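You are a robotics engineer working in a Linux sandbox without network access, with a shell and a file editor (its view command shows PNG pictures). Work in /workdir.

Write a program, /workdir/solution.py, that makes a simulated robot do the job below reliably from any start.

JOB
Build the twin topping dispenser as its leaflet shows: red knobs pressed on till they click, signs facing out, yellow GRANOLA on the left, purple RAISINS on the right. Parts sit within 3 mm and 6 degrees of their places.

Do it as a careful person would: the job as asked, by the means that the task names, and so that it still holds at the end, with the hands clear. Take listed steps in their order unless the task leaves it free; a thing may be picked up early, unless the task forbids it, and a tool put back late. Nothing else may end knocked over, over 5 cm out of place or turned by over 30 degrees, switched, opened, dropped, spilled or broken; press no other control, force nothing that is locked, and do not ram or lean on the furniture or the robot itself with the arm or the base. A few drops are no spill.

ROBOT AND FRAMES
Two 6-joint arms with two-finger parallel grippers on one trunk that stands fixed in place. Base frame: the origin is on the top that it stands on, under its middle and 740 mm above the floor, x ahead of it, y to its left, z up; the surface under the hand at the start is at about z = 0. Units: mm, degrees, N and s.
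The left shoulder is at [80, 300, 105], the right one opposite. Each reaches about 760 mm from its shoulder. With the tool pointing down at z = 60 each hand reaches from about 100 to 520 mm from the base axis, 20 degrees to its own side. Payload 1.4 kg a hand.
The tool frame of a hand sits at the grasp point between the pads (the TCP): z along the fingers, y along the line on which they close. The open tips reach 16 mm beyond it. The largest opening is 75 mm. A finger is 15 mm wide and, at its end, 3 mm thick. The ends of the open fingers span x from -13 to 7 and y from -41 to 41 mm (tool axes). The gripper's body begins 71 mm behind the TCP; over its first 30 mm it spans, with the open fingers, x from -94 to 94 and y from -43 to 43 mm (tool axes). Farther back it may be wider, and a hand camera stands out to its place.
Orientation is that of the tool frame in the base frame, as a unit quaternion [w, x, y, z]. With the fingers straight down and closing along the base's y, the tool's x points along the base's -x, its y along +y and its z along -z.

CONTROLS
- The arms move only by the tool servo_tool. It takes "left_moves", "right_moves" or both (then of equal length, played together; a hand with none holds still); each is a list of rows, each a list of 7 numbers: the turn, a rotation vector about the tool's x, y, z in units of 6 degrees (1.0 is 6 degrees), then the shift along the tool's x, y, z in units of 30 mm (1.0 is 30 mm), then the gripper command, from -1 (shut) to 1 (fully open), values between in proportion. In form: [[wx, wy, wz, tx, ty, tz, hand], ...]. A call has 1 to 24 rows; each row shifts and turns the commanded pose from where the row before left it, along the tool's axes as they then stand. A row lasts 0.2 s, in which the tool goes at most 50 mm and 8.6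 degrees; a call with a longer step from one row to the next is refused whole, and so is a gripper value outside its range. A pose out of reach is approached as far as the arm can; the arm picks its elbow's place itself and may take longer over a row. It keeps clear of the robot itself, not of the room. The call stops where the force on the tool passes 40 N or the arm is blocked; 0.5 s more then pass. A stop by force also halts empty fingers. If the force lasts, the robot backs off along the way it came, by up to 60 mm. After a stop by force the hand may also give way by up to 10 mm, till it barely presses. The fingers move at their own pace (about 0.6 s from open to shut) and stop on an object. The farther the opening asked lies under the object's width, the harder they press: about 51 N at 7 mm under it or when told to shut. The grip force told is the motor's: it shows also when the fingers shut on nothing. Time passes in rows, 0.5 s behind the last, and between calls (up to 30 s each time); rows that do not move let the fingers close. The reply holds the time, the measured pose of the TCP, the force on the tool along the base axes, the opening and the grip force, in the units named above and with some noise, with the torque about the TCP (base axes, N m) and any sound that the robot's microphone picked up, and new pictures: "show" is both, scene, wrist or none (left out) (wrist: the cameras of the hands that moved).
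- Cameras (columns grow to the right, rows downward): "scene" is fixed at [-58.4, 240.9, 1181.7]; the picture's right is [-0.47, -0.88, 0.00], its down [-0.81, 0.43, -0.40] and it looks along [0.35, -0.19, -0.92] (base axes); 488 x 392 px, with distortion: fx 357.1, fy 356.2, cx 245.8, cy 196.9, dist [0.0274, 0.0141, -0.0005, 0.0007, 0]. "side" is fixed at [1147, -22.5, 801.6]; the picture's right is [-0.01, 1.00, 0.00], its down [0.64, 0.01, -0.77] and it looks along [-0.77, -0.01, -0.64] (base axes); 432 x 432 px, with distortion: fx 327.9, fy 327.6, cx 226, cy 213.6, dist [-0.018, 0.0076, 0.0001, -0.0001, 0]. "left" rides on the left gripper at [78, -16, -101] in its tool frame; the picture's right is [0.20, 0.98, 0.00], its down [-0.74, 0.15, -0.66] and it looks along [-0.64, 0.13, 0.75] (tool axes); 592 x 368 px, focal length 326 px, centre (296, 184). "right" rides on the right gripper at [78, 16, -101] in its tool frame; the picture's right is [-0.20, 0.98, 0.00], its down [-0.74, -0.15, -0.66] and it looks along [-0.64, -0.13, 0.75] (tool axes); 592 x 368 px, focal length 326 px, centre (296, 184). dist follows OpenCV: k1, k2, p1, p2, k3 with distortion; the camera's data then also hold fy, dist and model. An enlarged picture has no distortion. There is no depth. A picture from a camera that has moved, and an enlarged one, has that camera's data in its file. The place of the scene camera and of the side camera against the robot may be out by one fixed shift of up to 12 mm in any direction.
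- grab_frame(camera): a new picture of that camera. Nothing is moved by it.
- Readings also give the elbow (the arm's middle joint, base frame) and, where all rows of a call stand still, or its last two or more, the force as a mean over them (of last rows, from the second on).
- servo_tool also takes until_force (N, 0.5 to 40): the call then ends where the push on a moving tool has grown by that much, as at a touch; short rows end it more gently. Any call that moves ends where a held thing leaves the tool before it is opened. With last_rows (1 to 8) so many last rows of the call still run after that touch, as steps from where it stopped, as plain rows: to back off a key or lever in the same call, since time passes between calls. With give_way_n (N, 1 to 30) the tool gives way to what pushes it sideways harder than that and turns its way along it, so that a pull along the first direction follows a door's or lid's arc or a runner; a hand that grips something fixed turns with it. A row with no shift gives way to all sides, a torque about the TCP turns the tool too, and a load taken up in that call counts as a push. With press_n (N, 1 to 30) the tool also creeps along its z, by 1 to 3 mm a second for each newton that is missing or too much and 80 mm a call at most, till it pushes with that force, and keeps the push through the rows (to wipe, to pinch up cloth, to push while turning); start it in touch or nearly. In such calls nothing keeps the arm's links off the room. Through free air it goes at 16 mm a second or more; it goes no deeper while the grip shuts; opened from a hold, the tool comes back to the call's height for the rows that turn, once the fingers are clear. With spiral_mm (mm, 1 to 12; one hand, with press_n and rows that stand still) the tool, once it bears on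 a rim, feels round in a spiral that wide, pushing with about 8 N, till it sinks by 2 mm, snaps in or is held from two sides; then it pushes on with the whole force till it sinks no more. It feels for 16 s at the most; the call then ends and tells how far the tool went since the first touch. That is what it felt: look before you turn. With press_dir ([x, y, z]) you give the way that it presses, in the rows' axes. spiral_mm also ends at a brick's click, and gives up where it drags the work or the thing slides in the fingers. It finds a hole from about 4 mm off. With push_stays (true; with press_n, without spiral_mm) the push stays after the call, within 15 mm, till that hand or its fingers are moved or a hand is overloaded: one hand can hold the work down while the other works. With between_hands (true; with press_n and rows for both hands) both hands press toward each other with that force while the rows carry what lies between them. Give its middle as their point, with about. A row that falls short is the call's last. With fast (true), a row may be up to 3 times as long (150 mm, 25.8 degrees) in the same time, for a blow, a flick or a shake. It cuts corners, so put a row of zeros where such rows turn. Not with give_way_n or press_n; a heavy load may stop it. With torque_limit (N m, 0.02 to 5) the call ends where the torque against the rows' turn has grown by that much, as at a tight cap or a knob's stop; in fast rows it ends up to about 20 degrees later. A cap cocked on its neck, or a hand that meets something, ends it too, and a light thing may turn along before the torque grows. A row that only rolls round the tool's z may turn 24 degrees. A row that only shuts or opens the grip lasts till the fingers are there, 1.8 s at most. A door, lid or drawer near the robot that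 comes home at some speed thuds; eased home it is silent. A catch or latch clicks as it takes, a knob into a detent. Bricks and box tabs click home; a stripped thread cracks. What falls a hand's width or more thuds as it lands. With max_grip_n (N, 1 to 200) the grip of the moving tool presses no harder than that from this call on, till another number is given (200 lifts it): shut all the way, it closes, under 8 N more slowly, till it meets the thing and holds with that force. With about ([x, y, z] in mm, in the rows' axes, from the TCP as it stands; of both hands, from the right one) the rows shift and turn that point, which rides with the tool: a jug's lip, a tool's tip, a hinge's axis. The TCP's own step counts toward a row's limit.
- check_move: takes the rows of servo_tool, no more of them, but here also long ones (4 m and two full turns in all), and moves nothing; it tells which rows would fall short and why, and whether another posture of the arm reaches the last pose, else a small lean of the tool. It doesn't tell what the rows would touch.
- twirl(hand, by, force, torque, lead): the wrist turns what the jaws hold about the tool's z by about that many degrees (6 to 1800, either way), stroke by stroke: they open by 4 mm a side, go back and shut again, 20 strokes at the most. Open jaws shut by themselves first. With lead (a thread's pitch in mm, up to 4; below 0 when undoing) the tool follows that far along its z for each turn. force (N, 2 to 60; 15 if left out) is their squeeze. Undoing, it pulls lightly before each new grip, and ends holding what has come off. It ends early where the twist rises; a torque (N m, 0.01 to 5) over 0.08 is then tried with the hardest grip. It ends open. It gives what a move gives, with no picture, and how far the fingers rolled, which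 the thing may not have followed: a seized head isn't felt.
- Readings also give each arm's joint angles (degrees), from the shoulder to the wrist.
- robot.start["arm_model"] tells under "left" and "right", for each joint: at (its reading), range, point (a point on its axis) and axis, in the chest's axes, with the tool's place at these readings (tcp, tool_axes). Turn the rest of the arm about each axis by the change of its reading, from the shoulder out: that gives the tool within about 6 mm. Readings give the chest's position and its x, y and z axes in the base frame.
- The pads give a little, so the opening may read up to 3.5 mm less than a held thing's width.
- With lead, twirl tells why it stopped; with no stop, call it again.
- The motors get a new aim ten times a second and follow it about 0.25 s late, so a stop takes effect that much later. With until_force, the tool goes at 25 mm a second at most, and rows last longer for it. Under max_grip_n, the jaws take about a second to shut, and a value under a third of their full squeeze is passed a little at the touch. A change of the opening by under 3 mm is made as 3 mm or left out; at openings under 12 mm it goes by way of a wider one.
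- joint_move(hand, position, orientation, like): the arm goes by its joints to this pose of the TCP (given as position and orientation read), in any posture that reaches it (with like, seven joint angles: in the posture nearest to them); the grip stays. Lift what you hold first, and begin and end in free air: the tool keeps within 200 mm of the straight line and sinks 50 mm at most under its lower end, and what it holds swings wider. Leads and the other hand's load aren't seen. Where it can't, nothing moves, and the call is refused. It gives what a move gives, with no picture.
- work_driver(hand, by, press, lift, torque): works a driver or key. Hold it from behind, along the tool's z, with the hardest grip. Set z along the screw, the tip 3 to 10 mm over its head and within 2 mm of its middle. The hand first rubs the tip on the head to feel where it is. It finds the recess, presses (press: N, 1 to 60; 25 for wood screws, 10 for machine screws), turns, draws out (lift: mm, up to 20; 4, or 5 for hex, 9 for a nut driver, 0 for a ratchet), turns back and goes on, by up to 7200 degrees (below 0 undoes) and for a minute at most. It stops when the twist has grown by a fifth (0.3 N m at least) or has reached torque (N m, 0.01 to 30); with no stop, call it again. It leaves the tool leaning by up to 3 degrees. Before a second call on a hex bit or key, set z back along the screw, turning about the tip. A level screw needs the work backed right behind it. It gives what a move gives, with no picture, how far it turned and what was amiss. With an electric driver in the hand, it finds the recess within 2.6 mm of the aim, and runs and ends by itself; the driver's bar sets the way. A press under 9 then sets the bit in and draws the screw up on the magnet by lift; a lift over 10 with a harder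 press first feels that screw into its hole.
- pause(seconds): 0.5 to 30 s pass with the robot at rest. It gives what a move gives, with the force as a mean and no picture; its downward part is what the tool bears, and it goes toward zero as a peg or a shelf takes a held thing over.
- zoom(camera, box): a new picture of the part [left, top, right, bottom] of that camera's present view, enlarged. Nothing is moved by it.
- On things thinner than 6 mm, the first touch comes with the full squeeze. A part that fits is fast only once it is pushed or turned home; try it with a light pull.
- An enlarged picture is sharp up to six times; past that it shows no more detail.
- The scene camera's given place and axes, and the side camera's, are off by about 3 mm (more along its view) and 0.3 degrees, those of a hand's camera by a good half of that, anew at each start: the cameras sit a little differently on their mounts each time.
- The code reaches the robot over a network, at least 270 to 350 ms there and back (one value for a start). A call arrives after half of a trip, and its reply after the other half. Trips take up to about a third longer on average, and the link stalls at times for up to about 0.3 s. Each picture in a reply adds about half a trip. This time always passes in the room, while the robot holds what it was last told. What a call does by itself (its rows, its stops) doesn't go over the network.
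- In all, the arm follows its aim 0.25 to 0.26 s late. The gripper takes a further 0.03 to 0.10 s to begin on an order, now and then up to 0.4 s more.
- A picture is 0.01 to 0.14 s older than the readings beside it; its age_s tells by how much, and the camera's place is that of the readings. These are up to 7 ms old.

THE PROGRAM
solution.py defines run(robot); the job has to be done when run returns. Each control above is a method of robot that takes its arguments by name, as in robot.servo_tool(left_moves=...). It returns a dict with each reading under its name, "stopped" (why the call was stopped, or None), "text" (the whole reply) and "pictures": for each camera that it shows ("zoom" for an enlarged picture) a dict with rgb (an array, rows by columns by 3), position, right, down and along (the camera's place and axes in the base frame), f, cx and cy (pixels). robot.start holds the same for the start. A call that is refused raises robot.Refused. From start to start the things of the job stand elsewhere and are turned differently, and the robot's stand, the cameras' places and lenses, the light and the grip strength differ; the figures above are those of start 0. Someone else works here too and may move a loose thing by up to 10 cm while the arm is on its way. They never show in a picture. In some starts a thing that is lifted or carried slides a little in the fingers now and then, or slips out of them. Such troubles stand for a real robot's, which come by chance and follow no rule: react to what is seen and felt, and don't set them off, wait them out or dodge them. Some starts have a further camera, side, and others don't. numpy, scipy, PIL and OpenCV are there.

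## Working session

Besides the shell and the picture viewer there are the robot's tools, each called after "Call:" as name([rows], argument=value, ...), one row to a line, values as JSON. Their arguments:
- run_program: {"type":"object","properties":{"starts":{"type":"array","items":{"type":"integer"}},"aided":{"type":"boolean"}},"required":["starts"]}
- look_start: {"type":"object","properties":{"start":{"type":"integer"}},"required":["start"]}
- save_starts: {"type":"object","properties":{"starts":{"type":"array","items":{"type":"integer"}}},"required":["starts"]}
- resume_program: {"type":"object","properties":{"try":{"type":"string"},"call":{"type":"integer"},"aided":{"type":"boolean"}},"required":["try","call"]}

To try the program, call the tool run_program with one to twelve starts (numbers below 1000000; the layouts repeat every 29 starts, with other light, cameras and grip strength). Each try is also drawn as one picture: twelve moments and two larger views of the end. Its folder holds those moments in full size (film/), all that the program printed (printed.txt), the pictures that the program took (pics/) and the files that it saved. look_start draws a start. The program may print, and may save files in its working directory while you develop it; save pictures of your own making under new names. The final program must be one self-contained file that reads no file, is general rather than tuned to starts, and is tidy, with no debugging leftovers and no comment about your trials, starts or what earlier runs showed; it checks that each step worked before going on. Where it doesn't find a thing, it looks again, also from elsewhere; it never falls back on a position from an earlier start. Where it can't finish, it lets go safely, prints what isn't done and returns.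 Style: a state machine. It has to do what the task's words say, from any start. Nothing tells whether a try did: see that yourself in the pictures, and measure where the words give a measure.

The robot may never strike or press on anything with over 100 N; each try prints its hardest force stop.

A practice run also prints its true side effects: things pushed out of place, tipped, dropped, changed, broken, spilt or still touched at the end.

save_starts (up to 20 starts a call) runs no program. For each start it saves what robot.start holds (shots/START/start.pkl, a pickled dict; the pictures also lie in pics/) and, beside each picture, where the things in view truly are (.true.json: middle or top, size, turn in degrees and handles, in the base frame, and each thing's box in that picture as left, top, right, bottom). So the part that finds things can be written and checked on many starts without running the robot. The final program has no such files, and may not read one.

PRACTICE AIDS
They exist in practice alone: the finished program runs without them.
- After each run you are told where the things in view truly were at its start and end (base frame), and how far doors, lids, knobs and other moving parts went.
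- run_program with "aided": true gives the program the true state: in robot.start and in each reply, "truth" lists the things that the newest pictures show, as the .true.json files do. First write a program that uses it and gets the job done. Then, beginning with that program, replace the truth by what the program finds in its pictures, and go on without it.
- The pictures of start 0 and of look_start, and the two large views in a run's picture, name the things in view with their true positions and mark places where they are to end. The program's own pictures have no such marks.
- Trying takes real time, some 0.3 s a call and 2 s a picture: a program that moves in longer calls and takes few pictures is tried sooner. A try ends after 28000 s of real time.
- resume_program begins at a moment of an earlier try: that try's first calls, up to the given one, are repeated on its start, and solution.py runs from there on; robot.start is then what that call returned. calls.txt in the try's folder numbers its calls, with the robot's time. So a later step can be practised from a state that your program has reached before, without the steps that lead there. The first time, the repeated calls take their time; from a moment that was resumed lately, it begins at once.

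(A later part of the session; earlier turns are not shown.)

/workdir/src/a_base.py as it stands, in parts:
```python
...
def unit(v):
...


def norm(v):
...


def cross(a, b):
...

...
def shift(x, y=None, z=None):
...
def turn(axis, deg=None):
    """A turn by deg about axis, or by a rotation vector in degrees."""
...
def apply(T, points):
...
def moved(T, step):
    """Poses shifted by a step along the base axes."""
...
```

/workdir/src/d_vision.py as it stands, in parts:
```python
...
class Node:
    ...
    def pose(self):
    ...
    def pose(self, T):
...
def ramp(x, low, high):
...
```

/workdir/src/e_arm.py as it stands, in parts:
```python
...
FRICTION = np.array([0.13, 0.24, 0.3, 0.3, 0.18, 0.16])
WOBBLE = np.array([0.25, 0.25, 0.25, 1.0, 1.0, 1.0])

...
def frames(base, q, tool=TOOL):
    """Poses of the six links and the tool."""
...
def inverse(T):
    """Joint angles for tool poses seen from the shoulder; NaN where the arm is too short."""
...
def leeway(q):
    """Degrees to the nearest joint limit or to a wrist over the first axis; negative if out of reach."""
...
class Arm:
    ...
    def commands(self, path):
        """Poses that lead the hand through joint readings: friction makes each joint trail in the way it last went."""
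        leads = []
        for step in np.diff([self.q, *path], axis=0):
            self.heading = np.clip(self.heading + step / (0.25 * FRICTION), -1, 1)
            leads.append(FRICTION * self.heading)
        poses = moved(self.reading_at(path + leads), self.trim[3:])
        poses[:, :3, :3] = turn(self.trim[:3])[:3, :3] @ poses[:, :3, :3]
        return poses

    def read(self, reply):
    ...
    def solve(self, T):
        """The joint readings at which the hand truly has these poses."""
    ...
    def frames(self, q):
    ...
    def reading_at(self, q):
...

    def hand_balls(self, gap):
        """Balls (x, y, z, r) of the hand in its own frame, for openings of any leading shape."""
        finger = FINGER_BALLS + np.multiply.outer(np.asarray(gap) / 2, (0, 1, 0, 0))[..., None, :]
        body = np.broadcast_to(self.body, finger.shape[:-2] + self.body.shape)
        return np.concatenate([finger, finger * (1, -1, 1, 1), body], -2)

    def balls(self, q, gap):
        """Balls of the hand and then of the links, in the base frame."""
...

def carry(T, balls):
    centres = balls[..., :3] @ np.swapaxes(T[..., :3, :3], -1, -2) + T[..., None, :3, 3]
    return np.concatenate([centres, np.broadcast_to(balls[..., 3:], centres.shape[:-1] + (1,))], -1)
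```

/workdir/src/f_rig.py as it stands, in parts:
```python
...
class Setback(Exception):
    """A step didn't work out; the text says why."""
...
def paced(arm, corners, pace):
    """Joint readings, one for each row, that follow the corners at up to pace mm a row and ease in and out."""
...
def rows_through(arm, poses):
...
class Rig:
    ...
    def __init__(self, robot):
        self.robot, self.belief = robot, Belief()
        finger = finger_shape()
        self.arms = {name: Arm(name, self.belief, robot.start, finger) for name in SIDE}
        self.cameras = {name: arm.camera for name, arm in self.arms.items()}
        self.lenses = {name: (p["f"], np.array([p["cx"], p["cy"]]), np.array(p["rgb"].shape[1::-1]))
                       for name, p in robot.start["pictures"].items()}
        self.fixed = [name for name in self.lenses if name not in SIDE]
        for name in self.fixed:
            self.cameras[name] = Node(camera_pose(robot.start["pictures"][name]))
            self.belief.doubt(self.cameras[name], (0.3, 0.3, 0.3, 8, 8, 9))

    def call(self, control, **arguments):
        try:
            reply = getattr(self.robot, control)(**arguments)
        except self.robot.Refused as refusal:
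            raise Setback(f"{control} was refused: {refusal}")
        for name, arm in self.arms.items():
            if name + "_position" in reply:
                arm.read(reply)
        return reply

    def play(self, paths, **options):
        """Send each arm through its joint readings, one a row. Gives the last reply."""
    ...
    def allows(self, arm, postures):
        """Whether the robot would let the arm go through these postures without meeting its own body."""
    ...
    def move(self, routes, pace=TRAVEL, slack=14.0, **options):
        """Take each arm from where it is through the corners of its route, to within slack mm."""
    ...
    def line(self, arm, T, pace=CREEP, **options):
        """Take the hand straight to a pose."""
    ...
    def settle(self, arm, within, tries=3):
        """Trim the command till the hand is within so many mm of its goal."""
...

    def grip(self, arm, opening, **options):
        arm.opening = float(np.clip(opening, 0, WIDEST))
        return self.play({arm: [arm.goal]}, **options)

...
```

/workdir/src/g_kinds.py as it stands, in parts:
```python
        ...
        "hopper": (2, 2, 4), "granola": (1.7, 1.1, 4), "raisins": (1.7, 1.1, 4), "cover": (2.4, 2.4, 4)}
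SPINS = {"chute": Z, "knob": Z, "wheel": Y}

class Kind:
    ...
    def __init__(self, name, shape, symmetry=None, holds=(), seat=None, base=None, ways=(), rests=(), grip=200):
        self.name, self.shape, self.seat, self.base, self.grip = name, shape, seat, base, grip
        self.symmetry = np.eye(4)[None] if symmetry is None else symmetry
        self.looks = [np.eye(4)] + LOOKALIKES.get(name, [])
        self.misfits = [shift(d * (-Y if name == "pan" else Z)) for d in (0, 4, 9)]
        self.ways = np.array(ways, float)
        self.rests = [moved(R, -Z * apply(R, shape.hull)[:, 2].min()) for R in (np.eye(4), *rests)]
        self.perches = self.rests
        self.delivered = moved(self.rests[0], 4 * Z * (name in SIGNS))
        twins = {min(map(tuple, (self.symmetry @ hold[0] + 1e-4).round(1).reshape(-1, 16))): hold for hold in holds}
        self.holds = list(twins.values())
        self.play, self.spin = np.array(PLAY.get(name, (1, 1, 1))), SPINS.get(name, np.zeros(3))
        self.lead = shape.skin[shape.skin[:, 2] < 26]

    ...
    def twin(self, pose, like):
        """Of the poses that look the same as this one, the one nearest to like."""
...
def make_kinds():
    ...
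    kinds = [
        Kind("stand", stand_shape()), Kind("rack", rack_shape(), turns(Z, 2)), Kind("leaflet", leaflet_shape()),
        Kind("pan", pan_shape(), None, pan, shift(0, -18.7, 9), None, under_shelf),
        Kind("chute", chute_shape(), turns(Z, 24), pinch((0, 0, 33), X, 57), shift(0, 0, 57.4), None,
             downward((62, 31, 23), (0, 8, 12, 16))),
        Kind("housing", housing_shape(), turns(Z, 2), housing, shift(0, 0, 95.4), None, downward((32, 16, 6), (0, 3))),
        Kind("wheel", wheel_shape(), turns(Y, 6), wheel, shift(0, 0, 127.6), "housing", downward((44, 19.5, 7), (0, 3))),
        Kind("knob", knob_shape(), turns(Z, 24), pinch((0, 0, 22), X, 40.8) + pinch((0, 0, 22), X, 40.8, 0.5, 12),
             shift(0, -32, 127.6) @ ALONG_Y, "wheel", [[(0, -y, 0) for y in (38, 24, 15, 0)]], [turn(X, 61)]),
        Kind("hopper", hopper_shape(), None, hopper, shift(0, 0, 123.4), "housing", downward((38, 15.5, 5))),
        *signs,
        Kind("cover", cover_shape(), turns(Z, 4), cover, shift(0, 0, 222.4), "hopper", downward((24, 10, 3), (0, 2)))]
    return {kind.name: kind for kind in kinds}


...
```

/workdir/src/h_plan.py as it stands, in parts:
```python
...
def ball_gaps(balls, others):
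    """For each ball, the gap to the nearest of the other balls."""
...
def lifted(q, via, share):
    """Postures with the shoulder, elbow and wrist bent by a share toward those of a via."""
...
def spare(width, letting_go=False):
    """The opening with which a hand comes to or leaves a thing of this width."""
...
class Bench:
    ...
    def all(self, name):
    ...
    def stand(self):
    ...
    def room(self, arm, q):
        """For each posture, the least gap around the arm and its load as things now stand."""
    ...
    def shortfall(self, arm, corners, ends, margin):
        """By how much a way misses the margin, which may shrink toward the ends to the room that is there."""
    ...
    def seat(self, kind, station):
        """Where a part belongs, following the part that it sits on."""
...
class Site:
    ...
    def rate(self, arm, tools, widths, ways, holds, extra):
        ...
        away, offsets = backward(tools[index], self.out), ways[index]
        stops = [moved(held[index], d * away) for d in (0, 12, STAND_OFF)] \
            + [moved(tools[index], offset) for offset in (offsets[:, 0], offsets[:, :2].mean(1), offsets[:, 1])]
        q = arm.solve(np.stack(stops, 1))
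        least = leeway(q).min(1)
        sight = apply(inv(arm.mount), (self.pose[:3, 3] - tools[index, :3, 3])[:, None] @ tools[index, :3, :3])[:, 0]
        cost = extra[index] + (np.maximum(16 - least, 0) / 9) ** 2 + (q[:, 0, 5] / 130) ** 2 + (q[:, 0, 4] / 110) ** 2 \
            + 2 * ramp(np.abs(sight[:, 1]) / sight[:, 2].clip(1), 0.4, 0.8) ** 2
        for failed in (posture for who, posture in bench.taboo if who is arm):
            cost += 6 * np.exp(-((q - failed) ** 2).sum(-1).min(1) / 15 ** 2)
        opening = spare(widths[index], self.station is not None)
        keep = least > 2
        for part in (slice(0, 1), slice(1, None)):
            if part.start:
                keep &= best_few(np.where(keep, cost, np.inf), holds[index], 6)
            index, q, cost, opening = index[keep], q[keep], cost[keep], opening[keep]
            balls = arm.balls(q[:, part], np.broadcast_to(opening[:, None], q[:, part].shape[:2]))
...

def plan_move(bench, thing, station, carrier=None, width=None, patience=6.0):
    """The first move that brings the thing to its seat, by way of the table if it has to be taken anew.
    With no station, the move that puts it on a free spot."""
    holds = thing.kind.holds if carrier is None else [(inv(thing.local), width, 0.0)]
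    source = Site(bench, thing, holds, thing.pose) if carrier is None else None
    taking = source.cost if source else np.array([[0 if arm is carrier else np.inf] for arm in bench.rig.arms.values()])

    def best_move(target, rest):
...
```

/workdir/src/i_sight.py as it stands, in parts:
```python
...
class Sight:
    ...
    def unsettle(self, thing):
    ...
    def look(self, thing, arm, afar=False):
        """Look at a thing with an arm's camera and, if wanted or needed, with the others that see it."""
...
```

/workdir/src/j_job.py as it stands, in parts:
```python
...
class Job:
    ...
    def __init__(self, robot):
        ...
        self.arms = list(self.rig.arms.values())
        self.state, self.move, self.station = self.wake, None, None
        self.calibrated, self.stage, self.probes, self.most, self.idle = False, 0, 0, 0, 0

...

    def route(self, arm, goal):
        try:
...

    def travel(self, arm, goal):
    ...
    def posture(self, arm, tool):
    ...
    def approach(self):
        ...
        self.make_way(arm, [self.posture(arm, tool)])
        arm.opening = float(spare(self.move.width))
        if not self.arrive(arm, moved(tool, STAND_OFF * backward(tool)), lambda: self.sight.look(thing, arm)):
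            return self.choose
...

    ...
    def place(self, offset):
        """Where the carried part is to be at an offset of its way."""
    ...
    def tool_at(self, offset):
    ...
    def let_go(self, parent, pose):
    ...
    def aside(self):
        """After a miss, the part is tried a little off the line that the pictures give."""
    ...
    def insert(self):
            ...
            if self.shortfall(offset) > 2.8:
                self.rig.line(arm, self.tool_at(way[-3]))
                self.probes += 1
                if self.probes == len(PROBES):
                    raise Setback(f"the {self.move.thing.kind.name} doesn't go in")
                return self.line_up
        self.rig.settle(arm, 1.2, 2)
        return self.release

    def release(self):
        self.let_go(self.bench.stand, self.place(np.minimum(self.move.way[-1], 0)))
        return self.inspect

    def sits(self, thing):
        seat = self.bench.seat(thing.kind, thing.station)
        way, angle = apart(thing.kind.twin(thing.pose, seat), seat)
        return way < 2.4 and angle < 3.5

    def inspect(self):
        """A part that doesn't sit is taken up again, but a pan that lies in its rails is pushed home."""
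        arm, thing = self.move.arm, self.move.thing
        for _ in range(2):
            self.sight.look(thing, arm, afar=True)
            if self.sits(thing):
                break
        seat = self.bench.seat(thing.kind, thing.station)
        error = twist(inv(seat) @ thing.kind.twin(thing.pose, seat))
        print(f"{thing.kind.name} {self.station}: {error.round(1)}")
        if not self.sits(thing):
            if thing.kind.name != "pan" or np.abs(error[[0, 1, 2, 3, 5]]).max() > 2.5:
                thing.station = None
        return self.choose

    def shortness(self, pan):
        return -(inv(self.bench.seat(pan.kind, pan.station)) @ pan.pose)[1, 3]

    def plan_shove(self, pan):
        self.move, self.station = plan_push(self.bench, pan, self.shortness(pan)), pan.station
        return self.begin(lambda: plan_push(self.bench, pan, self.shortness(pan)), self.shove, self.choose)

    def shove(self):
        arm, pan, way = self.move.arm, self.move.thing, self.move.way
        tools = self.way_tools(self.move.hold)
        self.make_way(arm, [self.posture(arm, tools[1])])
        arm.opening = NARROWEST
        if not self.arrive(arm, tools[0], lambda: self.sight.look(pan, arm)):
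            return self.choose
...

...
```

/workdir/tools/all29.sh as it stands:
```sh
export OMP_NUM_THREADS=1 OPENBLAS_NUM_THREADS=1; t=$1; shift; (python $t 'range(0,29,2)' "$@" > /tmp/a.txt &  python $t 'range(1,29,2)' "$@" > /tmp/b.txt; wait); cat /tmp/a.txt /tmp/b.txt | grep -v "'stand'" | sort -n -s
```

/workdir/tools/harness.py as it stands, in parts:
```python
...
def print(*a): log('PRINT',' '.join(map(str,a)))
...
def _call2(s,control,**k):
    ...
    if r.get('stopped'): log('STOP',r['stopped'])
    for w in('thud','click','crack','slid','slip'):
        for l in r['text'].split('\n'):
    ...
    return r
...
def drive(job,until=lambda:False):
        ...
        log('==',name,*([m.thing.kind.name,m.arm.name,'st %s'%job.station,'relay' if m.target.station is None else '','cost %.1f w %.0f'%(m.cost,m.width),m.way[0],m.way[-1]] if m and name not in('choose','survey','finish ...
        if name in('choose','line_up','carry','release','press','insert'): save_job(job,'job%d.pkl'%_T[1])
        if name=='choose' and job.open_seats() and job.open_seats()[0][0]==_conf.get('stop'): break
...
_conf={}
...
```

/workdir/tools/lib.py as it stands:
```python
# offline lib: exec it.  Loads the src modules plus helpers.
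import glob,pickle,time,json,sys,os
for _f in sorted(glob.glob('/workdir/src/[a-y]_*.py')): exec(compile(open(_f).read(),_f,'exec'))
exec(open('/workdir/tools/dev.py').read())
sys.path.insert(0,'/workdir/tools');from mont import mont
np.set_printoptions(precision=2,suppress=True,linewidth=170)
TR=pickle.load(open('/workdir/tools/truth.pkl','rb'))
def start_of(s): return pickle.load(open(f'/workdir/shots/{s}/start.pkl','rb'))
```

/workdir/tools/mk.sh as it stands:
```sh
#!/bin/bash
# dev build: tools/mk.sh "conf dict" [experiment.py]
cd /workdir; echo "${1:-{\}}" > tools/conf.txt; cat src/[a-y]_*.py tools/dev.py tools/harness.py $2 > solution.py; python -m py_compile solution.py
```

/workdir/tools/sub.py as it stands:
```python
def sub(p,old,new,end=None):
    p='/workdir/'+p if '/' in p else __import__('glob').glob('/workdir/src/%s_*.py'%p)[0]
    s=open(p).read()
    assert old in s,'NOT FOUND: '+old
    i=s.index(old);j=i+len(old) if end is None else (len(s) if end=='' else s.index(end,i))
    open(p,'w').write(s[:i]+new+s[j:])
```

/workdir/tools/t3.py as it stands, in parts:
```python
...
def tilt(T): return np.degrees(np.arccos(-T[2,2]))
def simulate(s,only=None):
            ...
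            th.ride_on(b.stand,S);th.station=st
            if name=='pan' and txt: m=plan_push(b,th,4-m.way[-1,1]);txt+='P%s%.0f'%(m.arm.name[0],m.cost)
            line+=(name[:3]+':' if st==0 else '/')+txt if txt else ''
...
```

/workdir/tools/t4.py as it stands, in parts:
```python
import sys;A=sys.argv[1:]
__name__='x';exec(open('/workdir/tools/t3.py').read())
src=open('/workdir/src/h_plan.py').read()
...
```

```bash
cd /workdir; cat > /tmp/e.py <<'EOF'
exec(open('/workdir/tools/sub.py').read())
sub('e','''WOBBLE = np''','''STIFFNESS = 1000 * np.array([80, 80, 80, 10, 10, 10])
WOBBLE = np''')
sub('e','''        poses = moved(self.reading_at(path + leads), self.trim[3:])
''','''        return self.trimmed(path + leads)

    def trimmed(self, q):
        poses = moved(self.reading_at(q), self.trim[3:])
''')
sub('e','''    def hand_balls(self, gap):''','''    def bend(self, q, point):
        """By how many degrees each joint's command has to lead for each newton that is pushed through a point."""
        F = self.frames(q)
        axes = np.stack([F[..., k, :3, axis] for k, axis in enumerate(JOINT_AXES)], -2)
        return np.degrees(cross(axes, point[..., None, :] - F[..., :6, :3, 3])) / STIFFNESS[:, None]

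    def hand_balls(self, gap):''')
sub('e','''def carry(T, balls):''','''class Push:
    """An arm that bears on a point. Each soft joint is led by just what the force takes, so the hand keeps its attitude."""

    def __init__(self, arm, point):
        self.arm, self.rest, self.start, self.bend = arm, arm.goal, arm.q, arm.bend(arm.goal, point)
        self.lead = np.nan_to_num(inverse(inv(arm.shoulder) @ arm.aim) - arm.goal)

    def goal(self, force):
        """The joint readings to aim at, making up for what the arm and the work have yielded."""
        lost = np.linalg.lstsq(self.bend, self.arm.q - self.start, rcond=None)[0]
        lost *= min(0.6 * norm(force) / (norm(lost) + 1e-9), 1)
        return np.clip(self.rest + self.bend @ (force + lost), LOW + 1 - self.lead, HIGH - 1 - self.lead)


def carry(T, balls):''')
sub('f','''        self.fixed = [''','''        self.snaps = 0
        self.fixed = [''')
sub('f','''        for name, arm in self.arms.items():
            if name + "_position" in reply:''','''        self.snaps += bool(re.search(r"heard.*(snap|click)", reply["text"]))
        for name, arm in self.arms.items():
            if name + "_position" in reply:''')
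sub('f','''    def grip(self, arm''','''    def bear(self, push, force):
        """Bring a push to a force, and tell whether the robot lets the command go that far."""
        arm = push.arm
        path = paced(arm, [arm.goal, push.goal(force)], CREEP)
        rows = rows_through(arm, arm.trimmed(path[-24:]))
        if "fall short: row" in self.call("check_move", **{arm.name + "_moves": rows})["text"]:
            return False
        self.play({arm: path})
        return True

    def relax(self, push):
        self.move({push.arm: [push.rest]}, 2 * CREEP, slack=40)

    def grip(self, arm''')
sub('g','''shift(0, -32, 127.6) @ ALONG_Y, "wheel", [[(0, -y, 0) for y in (38, 24, 15, 0)]]''','''shift(0, -38.5, 127.6) @ ALONG_Y, "wheel", [[(0, -y, 0) for y in (32, 18, 9, 4)]]''')
sub('g','''        self.ways = np.array(ways, float)
''','''        self.misfits += [turn(Y, a) for a in (20, 40) if name == "wheel"]
        self.ways = np.array(ways, float)
''')
sub('g','''SPINS = {''','''THRUST = np.array([0, 1, -0.55])
SPINS = {''')
sub('h','''        for failed in (posture''','''        if self.own_ways and self.thing.kind.name == "knob":
            led = q[:, 0] + arm.bend(q[:, 0], self.pose[:3, 3]) @ bench.stand.pose[:3, :3] @ (26 * THRUST)
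            cost += (np.maximum(np.maximum(led - HIGH, LOW - led).max(1), 0) / 7) ** 2
        for failed in (posture''')
sub('h','''def plan_move(bench''','''def plan_brace(bench, arm, station, busy):
    """The tool pose, fingertip and force with which an arm best holds the stand down, clear of the busy balls."""
    spots = np.array([(x, y, 85) for x in (-116, 0, 116) for y in (-22, 10, 42)] + [(0, -64, 9)], float)
    worth = (1 - 0.55 * ramp(np.abs(spots[:, 0] - 1.5 * STATIONS[station]), 0, 230)) * (1 - 0.3 * ramp(spots[:, 1], 0, 50))
    attitudes = np.array([around @ turn(Y, 180 - lean) @ roll for lean in range(5, 66, 12)
                          for around in turns(Z, 18) for roll in turns(Z, 12)])
    fingers = carry(attitudes, arm.hand_balls(0.0)[:2 * len(FINGER_BALLS)])
    lowest = fingers[np.arange(len(fingers)), np.argmin(fingers[..., 2] - fingers[..., 3], axis=1)]
    spot, attitude = np.indices((len(spots), len(attitudes))).reshape(2, -1)
    tips = apply(bench.stand.pose, spots)[spot]
    tools = moved(attitudes[attitude], tips - lowest[attitude, :3] + lowest[attitude, 3:] * Z)
    q = arm.solve(np.stack([moved(tools, 9 * Z), moved(tools, STAND_OFF * Z)], 1))
    index = np.flatnonzero(leeway(q).min(1) > 4)
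    bend = -arm.bend(q[index, 0], tips[index])[..., 2]
    force = np.minimum(22 / np.abs(bend).max(1), 25)
    led = q[index, 0] + 1.4 * force[:, None] * bend
    cost = (np.maximum(10 - leeway(led), 0) / 6) ** 2 + (q[index, 0, 5] / 130) ** 2 - worth[spot[index]] * force / 4
    for k in np.argsort(np.where(leeway(led) > 1, cost, 0))[:600]:
        postures = np.vstack([q[index[k]], led[k]])
        if cost[k] < -1 and leeway(led[k]) > 1 and np.all(bench.room(arm, postures[:2]) > (6.5, 10)) \\
                and ball_gaps(arm.balls(postures, 0.0), busy).min() > 28:
            return tools[index[k]], tips[index[k]], force[k]
    return None


def plan_move(bench''')
sub('j','''    def route(self, arm, goal):''','''    def set_opening(self, arm, opening):
        """Have the fingers go to an opening with the next move, leaving a tight spot first."""
        before, arm.opening = arm.opening, float(opening)
        if opening > before and self.bench.room(arm, arm.goal[None])[0] < 8:
            arm.opening = before
            self.travel(arm, lifted(arm.goal, VIA_POSTURES[1], 1))
        arm.opening = float(opening)

    def route(self, arm, goal):''')
sub('j','''        arm.opening = float(spare(self.move.width))
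        if not''','''        self.set_opening(arm, spare(self.move.width))
        if not''')
sub('j','''        arm.opening = NARROWEST
''','''        self.set_opening(arm, NARROWEST)
''')
sub('j','''        self.rig.settle(arm, 1.2, 2)
        return self.release

    def release(self):
        self.let_go(self.bench.stand, self.place(np.minimum(self.move.way[-1], 0)))
        return self.inspect
''','''        self.rig.settle(arm, 1.2, 2)
        return self.brace if self.move.thing.kind.name == "knob" else self.release

    def brace(self):
        """Hold the stand down with the free hand, if that gets there."""
        arm, other = self.move.arm, self.other(self.move.arm)
        lead = arm.bend(arm.goal, self.move.thing.middle) @ self.bench.stand.pose[:3, :3] @ THRUST
        busy = arm.balls(arm.goal + np.outer((0, 18, 36), lead), arm.gap).reshape(-1, 4)
        self.set_opening(other, 0)
        plan, self.hold = plan_brace(self.bench, other, self.station, busy), None
        if plan and self.rig.allows(other, other.solve(plan[0][None])):
            tool, tip, force = plan
            self.rig.move({other: self.bench.route(other, self.posture(other, moved(tool, STAND_OFF * Z)))})
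            self.rig.settle(other, 2, 1)
            self.sight.look(self.bench.stand, other)
            self.rig.line(other, moved(tool, -2 * Z))
            self.hold = Push(other, tip)
            for share in (0.3, 0.7, 1):
                self.rig.bear(self.hold, -share * force * Z)
        return self.press

    def press(self):
        """Push the knob harder and harder till it snaps. The push slants down, which keeps the housing in its seat."""
        arm, knob = self.move.arm, self.move.thing
        push, snaps, start = Push(arm, apply(knob.pose, 6 * Z)), self.rig.snaps, self.shortfall(np.zeros(3))
        thrust = self.bench.stand.pose[:3, :3] @ (THRUST * (1, 1, 1 if self.hold else 1.5))
        for force in np.arange(6, 34.5, 2.8):
            if not self.rig.bear(push, force * unit(thrust)) or self.rig.snaps > snaps or norm(arm.force) > 34 \\
                    or self.shortfall(np.zeros(3)) < start - 16:
                break
        self.rig.relax(push)
        if self.hold:
            self.rig.relax(self.hold)
            self.rig.line(self.hold.arm, moved(self.hold.arm.frames(self.hold.rest)[6], STAND_OFF * Z))
        self.sight.unsettle(self.bench.stand)
        self.sight.look(knob, arm, afar=True)
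        if self.rig.snaps == snaps:
            print("press: the knob hasn't snapped")
            return self.withdraw
        self.rig.line(arm, self.tool_at(np.zeros(3)))
        self.let_go(self.bench.stand, self.place(np.zeros(3)))
        return self.inspect

    def withdraw(self):
        """Take the part out again, to try it a little aside."""
        self.rig.line(self.move.arm, self.tool_at(self.move.way[-3]))
        self.probes += 1
        if self.probes == len(PROBES):
            raise Setback(f"the {self.move.thing.kind.name} doesn't go in")
        return self.line_up

    def release(self):
        self.let_go(self.bench.stand, self.place(np.minimum(self.move.way[-1], 0)))
        return self.inspect
''')
sub('j','''                self.rig.line(arm, self.tool_at(way[-3]))
                self.probes += 1
                if self.probes == len(PROBES):
                    raise Setback(f"the {self.move.thing.kind.name} doesn't go in")
                return self.line_up
        self.rig.settle(arm, 1.2, 2)
        return self.brace''','''                return self.withdraw
        self.rig.settle(arm, 1.2, 2)
        return self.brace''')
sub('j','''self.state, self.move, self.station = self.wake, None, None''','''self.state, self.move, self.station, self.hold = self.wake, None, None, None''')
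sub('tools/t3.py','''            if name=='pan' and txt:''','''            if name=='knob' and txt and np.isfinite(m.cost):
                a=m.arm;o=b.rig.arms[OTHER[a.name]];q=a.solve(m.target.pose@m.twin@m.hold);old=a.q,a.gap;a.q,a.gap=q,41.;o.opening=0.
                lead=a.bend(q,th.middle)@b.stand.pose[:3,:3]@THRUST;t1=time.time()
                p=plan_brace(b,o,st,a.balls(q+np.outer((0,18,36),lead),41.).reshape(-1,4));a.q,a.gap=old
                txt+=' t%.0f ov%.0f '%(tilt(m.target.pose@m.twin@m.hold),max(np.maximum(q+26*lead-HIGH,LOW-q-26*lead).max(),0))+('B%s%.0fN t%.0f'%(apply(inv(b.stand.pose),p[1])[:2].round().astype(int),p[2],tilt(p[0])) if p else 'none')+' %.1fs'%(time.time()-t1)
            if name=='pan' and txt:''')
EOF
python /tmp/e.py; bash tools/all29.sh tools/t3.py knob
```

```text
 0     kno:l1 t59 ov0 B[  0 -22]25N t29 0.6s/l1 t59 ov0 B[116 -22]25N t53 0.1s     1s
 1     kno:r1 t60 ov0 none 0.5s/rr1 t48 ov3 B[  0 -64]25N t65 0.2s     5s
 2     kno:r1 t55 ov0 B[-116  -22]25N t65 0.1s/rr1 t31 ov0 none 0.9s     5s
 3     kno:l1 t59 ov0 B[-116  -22]25N t29 0.1s/ll1 t18 ov0 none 0.8s     5s
 4     kno:r3 t55 ov0 B[-116   42]25N t65 0.3s/rr1 t23 ov0 B[-116  -22]25N t65 0.3s     5s
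 5     kno:r2 t69 ov0 B[-116  -22]25N t65 0.1s/l2 t69 ov0 B[116 -22]25N t41 0.1s     1s
 6     kno:r1 t72 ov0 B[-116  -22]25N t53 0.1s/l2 t60 ov0 none 0.7s     1s
 7     kno:r2 t69 ov0 B[-116  -22]25N t53 0.1s/r1 t63 ov0 B[  0 -22]25N t29 0.6s     1s
 8     kno:l1 t67 ov0 B[  0 -22]25N t17 0.6s/l1 t74 ov0 B[116 -22]25N t29 0.1s     1s
 9     kno:rr1 t35 ov0 B[116 -22]25N t53 0.1s/rr1 t35 ov4 B[116 -22]25N t65 0.1s     7s
10     kno:ll1 t39 ov0 none 0.7s/l1 t55 ov0 B[116 -22]25N t29 0.1s     5s
11     kno:r1 t45 ov0 B[-116  -22]25N t53 0.1s/r1 t69 ov0 B[  0 -22]25N t29 0.7s     1s
12     kno:lr1 t18 ov0 B[-116  -22]25N t53 0.1s/lr1 t18 ov0 none 0.8s     9s
13     kno:l1 t64 ov0 B[  0 -22]25N t29 0.4s/l1 t67 ov0 B[116 -22]25N t29 0.1s     1s
14     kno:lr1 t48 ov0 none 0.8s/ll1 t48 ov0 B[ 0 42]25N t53 0.5s     9s
15     kno:l1 t64 ov0 B[-116   10]25N t65 0.2s/l3 t65 ov0 B[116 -22]25N t53 0.1s     1s
16     kno:r3 t73 ov0 B[-116  -22]25N t53 0.2s/r2 t77 ov0 B[116 -22]25N t17 0.1s     1s
17     kno:rr1 t31 ov0 none 0.7s/rr1 t46 ov0 B[116 -22]25N t53 0.1s     9s
18     kno:r1 t60 ov0 B[-116  -22]25N t53 0.1s/l1 t65 ov0 B[116 -22]25N t41 0.1s     1s
19     kno:rr1 t31 ov0 none 0.7s/rr1 t27 ov0 B[-116  -22]25N t53 0.3s     9s
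20     kno:l1 t55 ov0 none 0.8s/l1 t65 ov0 B[116 -22]25N t53 0.1s     1s
21     kno:l1 t54 ov0 none 0.8s/l1 t65 ov0 B[116 -22]25N t41 0.1s     1s
22     kno:rr1 t30 ov0 none 0.7s/rl1 t23 ov1 none 0.8s     9s
23     kno:l1 t74 ov0 B[  0 -22]25N t17 0.6s/l1 t77 ov0 B[116 -22]25N t29 0.1s     1s
24     kno:l1 t65 ov0 B[-116  -22]25N t53 0.1s/l1 t54 ov0 none 0.8s     1s
25     kno:l1 t54 ov0 none 0.8s/l1 t65 ov0 B[116 -22]25N t65 0.1s     1s
26     kno:r1 t69 ov0 B[-116  -22]25N t65 0.1s/r1 t45 ov0 B[  0 -22]25N t29 0.5s     1s
27     kno:r1 t60 ov0 B[-116  -22]25N t53 0.1s/r1 t55 ov0 none 0.8s     1s
28     kno:r1 t69 ov0 B[-116  -22]25N t65 0.1s/l1 t67 ov0 B[116 -22]25N t29 0.1s     1s
```

```bash
cd /workdir; cat > /tmp/e.py <<'EOF'
exec(open('/workdir/tools/sub.py').read())
sub('h','''    for k in np.argsort(np.where(leeway(led) > 1, cost, 0))[:600]:''','''    order = np.argsort(cost)
    order = order[(cost[order] < -0.5) & (leeway(led[order]) > 1)]
    for part in np.array_split(order, len(order) // 100 + 1):
        for postures in (led, q[index, 0], q[index, 1]):
            part = part[ball_gaps(arm.balls(postures[part], 0.0)[:, ::2], busy[::2]).min(1, initial=99) > 28]
        part = part[np.all(bench.room(arm, q[index[part]]) > (6.5, 10), axis=1)]
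        if len(part):
            return tools[index[part[0]]], tips[index[part[0]]], force[part[0]]
    return None


''','def plan_move')
sub('h','''+ [(0, -64, 9)], float)''','''+ [(x, -68, 9) for x in (-120, 0, 120)], float)''')
sub('h','''range(5, 66, 12)''','''range(5, 78, 12)''')
EOF
python /tmp/e.py; sed -n '/^def plan_brace/,/^def plan_move/p' src/h_plan.py; bash tools/all29.sh tools/t3.py knob | grep -c none;  cat /tmp/a.txt /tmp/b.txt | grep "none\|rror"
```

```text
def plan_brace(bench, arm, station, busy):
    """The tool pose, fingertip and force with which an arm best holds the stand down, clear of the busy balls."""
    spots = np.array([(x, y, 85) for x in (-116, 0, 116) for y in (-22, 10, 42)] + [(x, -68, 9) for x in (-120, 0, 120)], float)
    worth = (1 - 0.55 * ramp(np.abs(spots[:, 0] - 1.5 * STATIONS[station]), 0, 230)) * (1 - 0.3 * ramp(spots[:, 1], 0, 50))
    attitudes = np.array([around @ turn(Y, 180 - lean) @ roll for lean in range(5, 78, 12)
                          for around in turns(Z, 18) for roll in turns(Z, 12)])
    fingers = carry(attitudes, arm.hand_balls(0.0)[:2 * len(FINGER_BALLS)])
    lowest = fingers[np.arange(len(fingers)), np.argmin(fingers[..., 2] - fingers[..., 3], axis=1)]
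    spot, attitude = np.indices((len(spots), len(attitudes))).reshape(2, -1)
    tips = apply(bench.stand.pose, spots)[spot]
    tools = moved(attitudes[attitude], tips - lowest[attitude, :3] + lowest[attitude, 3:] * Z)
    q = arm.solve(np.stack([moved(tools, 9 * Z), moved(tools, STAND_OFF * Z)], 1))
    index = np.flatnonzero(leeway(q).min(1) > 4)
    bend = -arm.bend(q[index, 0], tips[index])[..., 2]
    force = np.minimum(22 / np.abs(bend).max(1), 25)
    led = q[index, 0] + 1.4 * force[:, None] * bend
    cost = (np.maximum(10 - leeway(led), 0) / 6) ** 2 + (q[index, 0, 5] / 130) ** 2 - worth[spot[index]] * force / 4
    order = np.argsort(cost)
    order = order[(cost[order] < -0.5) & (leeway(led[order]) > 1)]
    for part in np.array_split(order, len(order) // 100 + 1):
        for postures in (led, q[index, 0], q[index, 1]):
            part = part[ball_gaps(arm.balls(postures[part], 0.0)[:, ::2], busy[::2]).min(1, initial=99) > 28]
        part = part[np.all(bench.room(arm, q[index[part]]) > (6.5, 10), axis=1)]
        if len(part):
            return tools[index[part[0]]], tips[index[part[0]]], force[part[0]]
    return None


def plan_move(bench, thing, station, carrier=None, width=None, patience=6.0):
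2
 6     kno:r1 t72 ov0 B[-116  -22]25N t77 0.1s/l2 t60 ov0 none 0.4s     1s
 1     kno:r1 t60 ov0 none 0.1s/rr1 t48 ov3 B[  0 -68]25N t65 0.1s     4s
```

```bash
cd /workdir; cat > tools/x4.py <<'EOF'
def experiment(job):
    if job.rig.robot.start['t']>0:
        job.rig.__dict__.setdefault('snaps',0);job.__dict__.setdefault('hold',None)
        if _conf.get('state'): job.state=getattr(job,_conf['state'])
    drive(job)
EOF
python - <<'EOF'
exec(open('/workdir/tools/sub.py').read())
sub('tools/harness.py',"for w in('thud','click','crack','slid','slip'):","for w in('heard','slid','slip'):")
sub('tools/harness.py',"if name in('choose','line_up','carry','release','press','insert')","if name in('choose','line_up','carry','release','brace','press','insert')")
EOF
tools/mk.sh "dict(resume='/workdir/runs/020_start3/job_end.pkl',state='carry',tmax=700)" tools/x4.py
```

```text
(no output)
```

Call:
resume_program(try="020_start3", call=1034, aided=true)

```text
start 3: the program ran to its end; ended at 1878 s after 404 calls; force stops 0; side effects: td wheel0 on the floor; td knob1 on the floor; picture: runs/027_start3/film.png
truly, at the start (base frame, mm): dispenser stand middle [233.0, 67.0, 54.0], turned -177.0 degrees; catch pan middle [385.0, 440.0, 11.0], turned 174.0 degrees; black chute middle [185.0, 254.0, 19.0], turned 143.0 degrees; wheel housing middle [377.0, 317.0, 20.0], turned -92.0 degrees; paddle wheel middle [466.0, 188.0, 21.0], turned -81.0 degrees; clear hopper middle [555.0, 510.0, 53.0], turned -149.0 degrees; granola sign middle [437.0, 72.0, 22.0], turned -67.0 degrees; hopper cover middle [485.0, 295.0, 16.0], turned -90.0 degrees; catch pan middle [326.0, -196.0, 11.0], turned -105.0 degrees; black chute middle [277.0, -83.0,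 19.0], turned 52.0 degrees; wheel housing middle [178.0, -160.0, 20.0], turned -173.0 degrees; paddle wheel middle [482.0, -14.0, 21.0], turned -85.0 degrees; clear hopper middle [455.0, -343.0, 53.0], turned -122.0 degrees; raisins sign middle [484.0, 93.0, 22.0], turned -67.0 degrees; hopper cover middle [485.0, -115.0, 16.0], turned -90.0 degrees; red knob middle [203.0, 373.0, 15.0], turned 22.0 degrees
truly, at the end (base frame, mm): dispenser stand middle [231.0, 67.0, 54.0], turned -176.0 degrees; catch pan middle [164.0, 90.0, 21.0], turned -176.0 degrees; black chute middle [296.0, 70.0, 76.0], turned 176.0 degrees; wheel housing middle [165.0, 62.0, 115.0], turned -176.0 degrees; paddle wheel middle [199.0, -1083.0, -719.0], turned -170.0 degrees; clear hopper middle [555.0, 510.0, 53.0], turned -149.0 degrees; granola sign middle [437.0, 72.0, 22.0], turned -67.0 degrees; hopper cover middle [485.0, 295.0, 16.0], turned -90.0 degrees; catch pan middle [294.0, 99.0, 21.0], turned -176.0 degrees; black chute middle [166.0, 62.0, 76.0], turned 108.0 degrees; wheel housing middle [298.0, 72.0, 115.0], turned -176.0 degrees; paddle wheel middle [297.0, 82.0, 127.0], turned -175.0 degrees; clear hopper middle [455.0, -343.0, 53.0], turned -122.0 degrees; raisins sign middle [484.0, 93.0, 22.0], turned -67.0 degrees; hopper cover middle [485.0, -115.0, 16.0], turned -90.0 degrees; red knob middle [293.0, 124.0, 127.0], turned 5.0 degrees
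placed 9 cpu 68 calls 1438
```

```bash
cd /workdir; grep -v "  mv \|END" runs/027_start3/log.txt | cut -c1-170 | sed 's/  */ /g' | head -120
```

```text
1342.2 c1034 == carry knob left st 0 cost 0.4 w 41 [ 0.0 -38.0 0.0] [0.0 0.0 0.0] cpu 1
1345.3 c1036 == line_up knob left st 0 cost 1.0 w 41 [ 0.0 -32.0 0.0] [ 0.0 -4.0 0.0] cpu 1
1347.5 c1041 look1 le+si+ri 0.4s d [ 0.1 0.1 -0.2 -0.1 0.1 -0.1] *199/0.53 sta 385/0.65
1347.5 c1041 miss [ 0.0 -18.0 0.0] 0.97 [ 0.2 0.0 -0.1 1.3 0.9 0.6]
1352.5 c1047 look2 le+si+ri 0.4s d [-0.1 -0.0 -0.2 0.0 -0.1 0.1] *197/0.52 sta 407/0.65
1352.5 c1047 miss [ 0.0 -18.0 0.0] 1.76 [-0.2 0.0 -0.3 2.3 -0.0 -1.2]
1357.4 c1053 look3 le+si+ri 0.4s d [ 0.0 0.0 -0.1 -0.0 0.0 -0.0] *198/0.52 sta 394/0.65 whe 289/0.35
1357.4 c1053 miss [ 0.0 -18.0 0.0] 0.94 [ 0.1 0.0 0.0 1.2 -0.0 0.2]
1360.2 c1057 look4 le+si+ri 0.4s d [-0.0 0.0 -0.1 0.0 -0.0 -0.0] *198/0.53 sta 392/0.65 whe 290/0.36
1360.2 c1057 miss [ 0.0 -18.0 0.0] 0.40 [ 0.0 0.0 -0.2 0.5 0.0 0.2]
1360.2 c1057 == insert knob left st 0 cost 1.0 w 41 [ 0.0 -32.0 0.0] [ 0.0 -4.0 0.0] cpu 3
1365.0 c1059 == brace knob left st 0 cost 1.0 w 41 [ 0.0 -32.0 0.0] [ 0.0 -4.0 0.0] cpu 3
1370.5 c1063 look5 ri 0.2s d [ 0.0 -0.0 0.0 -0.0 0.0 0.0] *116/0.67 whe 59/0.26
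1381.5 c1070 == press knob left st 0 cost 1.0 w 41 [ 0.0 -32.0 0.0] [ 0.0 -4.0 0.0] cpu 3
1394.7 c1084 HEARD heard: snap
1401.7 c1090 look6 le+ri+si 0.4s d [-0.1 -0.5 -0.1 0.2 -0.1 0.2] *116/0.53 sta 354/0.65
1408.5 c1093 == inspect knob left st 0 cost 1.0 w 41 [ 0.0 -32.0 0.0] [ 0.0 -4.0 0.0] cpu 4
1408.5 c1096 look7 le+ri+sc 0.3s d [ 0.7 -0.4 0.1 0.1 0.5 0.5] *136/0.56 sta 394/0.60 whe 275/0.25
1408.5 c1096 PRINT knob 0: [ 0.2 0.7 0. -0.5 -0. 0.5]
1408.5 c1096 == choose cpu 4
1408.5 c1098 == approach knob right st 1 relay cost 5.0 w 41 [ 0.0 0.0 20.0] [0.0 0.0 0.0] cpu 8
1422.6 c1101 look8 ri 0.1s d [ 0.0 -0.0 -0.4 -0.4 0.1 0.0] *14/0.58 
1422.6 c1103 look9 ri+le+si 0.2s d [0.0 0.0 0.1 0.1 2.3 0.0] *105/0.45 sta 106/0.83
1426.5 c1105 look10 ri 0.1s d [ 0.0 0.0 -0.1 0.0 -0.0 0.0] *59/0.49 
1426.5 c1105 == grasp knob right st 1 relay cost 5.0 w 41 [ 0.0 0.0 20.0] [0.0 0.0 0.0] cpu 8
1434.4 c1111 look11 ri 0.1s d [0.3 0.1 0.2 0.6 0.5 1.1] *62/0.51 
1434.4 c1111 == carry knob right st 1 relay cost 5.0 w 41 [ 0.0 0.0 20.0] [0.0 0.0 0.0] cpu 8
1456.4 c1116 look12 ri 0.1s d [ 0.4 -0.0 -0.1 -0.1 0.2 -0.1] *62/0.52 
1459.1 c1117 == set_down knob right st 1 relay cost 4.9 w 41 [ 0.0 0.0 20.0] [0.0 0.0 0.0] cpu 13
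1460.1 c1119 look13 ri 0.1s d [ 0.0 0.2 -0.0 -0.1 0.0 -0.1] *62/0.51 pan 71/0.36
1466.8 c1124 look14 ri 0.1s d [-0.5 -0.5 -0.4 -0.2 0.8 -0.8] *59/0.50 
1466.8 c1124 == choose cpu 14
1466.8 c1126 == approach knob left st 1 cost 0.8 w 41 [ 0.0 -32.0 0.0] [ 0.0 -4.0 0.0] cpu 14
1483.1 c1130 look15 le 0.1s d [-0.5 -0.5 -0.4 0.3 -0.4 0.1] *43/0.58 
1485.7 c1132 look16 le 0.1s d [ 0.1 0.1 0.1 0.1 -0.1 -0.0] *59/0.59 sta 34/0.63
1485.7 c1132 == grasp knob left st 1 cost 0.8 w 41 [ 0.0 -32.0 0.0] [ 0.0 -4.0 0.0] cpu 14
1493.8 c1138 look17 le 0.1s d [ 0.7 -1.1 -0.3 0.7 0.6 0.5] *61/0.54 sta 35/0.57
1493.8 c1138 == carry knob left st 1 cost 0.8 w 41 [ 0.0 -32.0 0.0] [ 0.0 -4.0 0.0] cpu 15
1510.5 c1143 look18 le 0.2s d [ 0.2 -0.4 -0.2 0.2 0.2 0.2] *61/0.49 sta 218/0.62 whe 42/0.36 whe 68/0.27
1513.6 c1144 == line_up knob left st 1 cost 0.7 w 41 [ 0.0 -32.0 0.0] [ 0.0 -4.0 0.0] cpu 15
1515.1 c1148 look19 le+ri+si 0.4s d [-0.3 0.3 0.0 -0.3 -0.2 -0.3] *156/0.50 sta 349/0.57 pan 81/0.30 whe 439/0.32
1515.1 c1148 miss [ 0.0 -32.0 0.0] 0.46 [-0.4 -0.0 -0.1 -0.2 1.7 -0.1]
1515.1 c1148 == line_up knob left st 1 cost 0.7 w 41 [ 0.0 -32.0 0.0] [ 0.0 -4.0 0.0] cpu 16
1518.4 c1152 look20 le+ri+si 0.4s d [-0.0 0.1 0.0 -0.0 -0.0 -0.0] *157/0.48 sta 409/0.59 pan 83/0.30 whe 462/0.32
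1518.4 c1152 miss [ 0.0 -18.0 0.0] 0.56 [-0.1 -0.0 -0.1 0.6 0.5 0.7]
1522.4 c1157 look21 le+ri+si 0.4s d [ 0.0 0.0 0.1 -0.1 -0.0 -0.0] *156/0.51 sta 411/0.58 pan 83/0.35 whe 451/0.33
1522.4 c1157 miss [ 0.0 -18.0 0.0] 0.36 [-0.1 -0.0 -0.2 0.5 0.6 -0.3]
1522.4 c1157 == insert knob left st 1 cost 0.7 w 41 [ 0.0 -32.0 0.0] [ 0.0 -4.0 0.0] cpu 17
1527.2 c1159 == brace knob left st 1 cost 0.7 w 41 [ 0.0 -32.0 0.0] [ 0.0 -4.0 0.0] cpu 17
1532.6 c1162 look22 ri 0.2s d [-0.0 -0.0 0.0 0.0 0.0 0.0] *196/0.74 whe 26/0.34
1538.2 c1167 == press knob left st 1 cost 0.7 w 41 [ 0.0 -32.0 0.0] [ 0.0 -4.0 0.0] cpu 17
1552.9 c1181 HEARD heard: snap
1559.5 c1187 look23 le+ri+si 0.4s d [ 0.0 0.0 -0.1 0.1 0.0 0.1] *86/0.53 sta 497/0.57 pan 79/0.35
1566.2 c1190 == inspect knob left st 1 cost 0.7 w 41 [ 0.0 -32.0 0.0] [ 0.0 -4.0 0.0] cpu 18
1566.2 c1193 look24 le+ri+si 0.4s d [-0.2 -0.6 -0.2 -0.5 0.4 -2.8] *130/0.54 sta 517/0.55 whe 329/0.22
1566.2 c1196 look25 le+ri+si 0.4s d [ 0.1 -0.0 -0.2 0.0 0.0 -0.1] *132/0.55 sta 529/0.55 whe 326/0.21
1566.2 c1196 PRINT knob 1: [ 0.4 -0.5 -0. -0.7 -0. -2.9]
1566.2 c1196 == choose cpu 19
1566.2 c1198 == approach knob right st 1 cost 0.7 w 41 [ 0.0 -32.0 0.0] [ 0.0 -4.0 0.0] cpu 19
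1579.0 c1201 look26 ri 0.1s d [-0.0 -0.0 -0.0 -0.0 -0.0 0.0] *0/0.00 
1579.0 c1202 look27 ri+si 0.1s d [ 0.0 0.0 -0.0 -0.0 0.0 0.0] *20/0.67 sta 49/0.38 whe 83/0.31
1584.1 c1205 CHANGE [ 1.2 -0.6 -2.1 1.0 0.6 -1.7]
1584.1 c1205 look28 ri 0.2s d [ 0.1 -0.0 -0.1 0.0 0.0 -0.0] *45/0.54 sta 38/0.57 whe 117/0.24
1584.1 c1205 CHANGE [ 1.2 -0.6 -2.1 1.0 0.6 -1.7]
1584.1 c1205 look29 ri 0.2s d [ 0.1 -0.0 -0.1 0.0 0.0 -0.0] *45/0.54 sta 38/0.57 whe 117/0.24
1584.1 c1205 == grasp knob right st 1 cost 0.7 w 41 [ 0.0 -32.0 0.0] [ 0.0 -4.0 0.0] cpu 20
1592.1 c1210 look30 ri 0.2s d [ 0.2 0.1 -0.4 -0.2 -0.2 -0.7] *44/0.59 sta 49/0.27 whe 168/0.23
1592.1 c1210 == carry knob right st 1 cost 0.7 w 41 [ 0.0 -32.0 0.0] [ 0.0 -4.0 0.0] cpu 20
1598.3 c1214 look31 ri 0.1s d [ 0.2 -0.2 -0.4 0.2 0.1 -0.4] *44/0.58 sta 49/0.32 whe 169/0.26
1600.8 c1215 PRINT carry: the right arm is held back
1600.8 c1215 == recover knob right st 1 cost 0.6 w 41 [ 0.0 -32.0 0.0] [ 0.0 -4.0 0.0] cpu 20
1605.9 c1217 == survey cpu 20
1613.2 c1223 == carry knob right st 1 cost 0.6 w 41 [ 0.0 -32.0 0.0] [ 0.0 -4.0 0.0] cpu 21
1624.8 c1228 look32 ri 0.1s d [-0.3 0.2 -0.2 -0.1 -0.1 0.4] *60/0.45 
1627.5 c1229 PRINT carry: the right arm is held back
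1627.5 c1229 == recover knob right st 1 cost 0.6 w 41 [ 0.0 -32.0 0.0] [ 0.0 -4.0 0.0] cpu 21
1630.6 c1231 == survey cpu 21
1638.2 c1237 == carry knob right st 1 cost 0.6 w 41 [ 0.0 -32.0 0.0] [ 0.0 -4.0 0.0] cpu 22
1649.6 c1242 CHANGE [ 8.1 -8.2 -0.5 2.6 2.9 3.4]
1649.6 c1242 look33 ri 0.1s d [-0.0 0.0 0.0 0.0 -0.0 -0.0] *59/0.24 
1649.6 c1242 CHANGE [ 8.1 -8.2 -0.5 2.6 2.9 3.4]
1649.6 c1242 look34 ri 0.1s d [-0.0 0.0 0.0 0.0 -0.0 -0.0] *59/0.24 
1652.5 c1243 PRINT carry: the right arm is held back
1652.5 c1243 == recover knob right st 1 cost 0.6 w 41 [ 0.0 -32.0 0.0] [ 0.0 -4.0 0.0] cpu 22
1655.2 c1245 == survey cpu 22
1662.6 c1251 == carry knob right st 1 cost 0.6 w 41 [ 0.0 -32.0 0.0] [ 0.0 -4.0 0.0] cpu 23
1674.2 c1256 look35 ri 0.1s d [-0.0 -0.3 -0.4 0.1 -0.0 0.1] *58/0.35 
1677.0 c1257 PRINT carry: the right arm is held back
1677.0 c1257 == recover knob right st 1 cost 0.7 w 41 [ 0.0 -32.0 0.0] [ 0.0 -4.0 0.0] cpu 23
1679.9 c1259 == survey cpu 23
1687.5 c1265 == carry knob right st 1 cost 0.7 w 41 [ 0.0 -32.0 0.0] [ 0.0 -4.0 0.0] cpu 23
1699.0 c1270 look36 ri 0.1s d [ 0.3 0.0 -0.2 0.2 0.3 -0.0] *58/0.30 
1699.0 c1270 look37 ri 0.1s d [ 0.3 0.0 -0.2 0.2 0.3 -0.0] *58/0.30 
1701.9 c1271 PRINT carry: the right arm is held back
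1701.9 c1271 == recover knob right st 1 cost 0.8 w 41 [ 0.0 -32.0 0.0] [ 0.0 -4.0 0.0] cpu 24
1704.6 c1273 == survey cpu 24
1712.1 c1279 == carry knob right st 1 cost 0.8 w 41 [ 0.0 -32.0 0.0] [ 0.0 -4.0 0.0] cpu 24
1723.5 c1284 CHANGE [ 3.1 -3.8 -0.0 1.6 1.5 -1.2]
1723.5 c1284 look38 ri 0.1s d [ 0.0 -0.0 -0.2 0.1 0.1 -0.2] *57/0.22 
1723.5 c1284 CHANGE [ 3.1 -3.8 -0.0 1.6 1.5 -1.2]
1723.5 c1284 look39 ri 0.1s d [ 0.0 -0.0 -0.2 0.1 0.1 -0.2] *57/0.22 
1726.4 c1285 PRINT carry: the right arm is held back
1726.4 c1285 == recover knob right st 1 cost 0.8 w 41 [ 0.0 -32.0 0.0] [ 0.0 -4.0 0.0] cpu 25
1729.4 c1287 == survey cpu 25
1737.1 c1293 == carry knob right st 1 cost 0.8 w 41 [ 0.0 -32.0 0.0] [ 0.0 -4.0 0.0] cpu 25
1748.2 c1298 CHANGE [ 5.6 -5.8 -0.4 1.4 0.6 0.5]
1748.2 c1298 look40 ri 0.1s d [ 0.4 -0.5 0.0 0.2 0.2 -0.2] *53/0.24 whe 29/0.07
1748.2 c1298 CHANGE [ 5.6 -5.8 -0.4 1.4 0.6 0.5]
1748.2 c1298 look41 ri 0.1s d [ 0.4 -0.5 0.0 0.2 0.2 -0.2] *53/0.24 whe 29/0.07
1751.3 c1299 PRINT carry: the right arm is held back
1751.3 c1299 == recover knob right st 1 cost 2.2 w 41 [ 0.0 -32.0 0.0] [ 0.0 -4.0 0.0] cpu 26
1754.2 c1301 == survey cpu 26
1761.6 c1307 == carry knob right st 1 cost 2.2 w 41 [ 0.0 -32.0 0.0] [ 0.0 -4.0 0.0] cpu 27
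1761.6 c1307 PRINT carry: the knob can't be put down
1761.6 c1307 == recover knob left st 1 cost inf w 41 [ 0.0 -32.0 0.0] [ 0.0 -4.0 0.0] cpu 31
1761.6 c1307 == survey cpu 31
1761.6 c1311 == choose cpu 31
1761.6 c1313 == approach knob right st 1 cost 1.7 w 41 [ 0.0 -32.0 0.0] [ 0.0 -4.0 0.0] cpu 31
1761.6 c1314 CHANGE [-2.3 1.2 -0.1 0.1 -0.6 3.2]
1761.6 c1314 look42 ri 0.1s d [-0.4 0.3 0.0 0.1 0.1 -0.2] *43/0.23 
```

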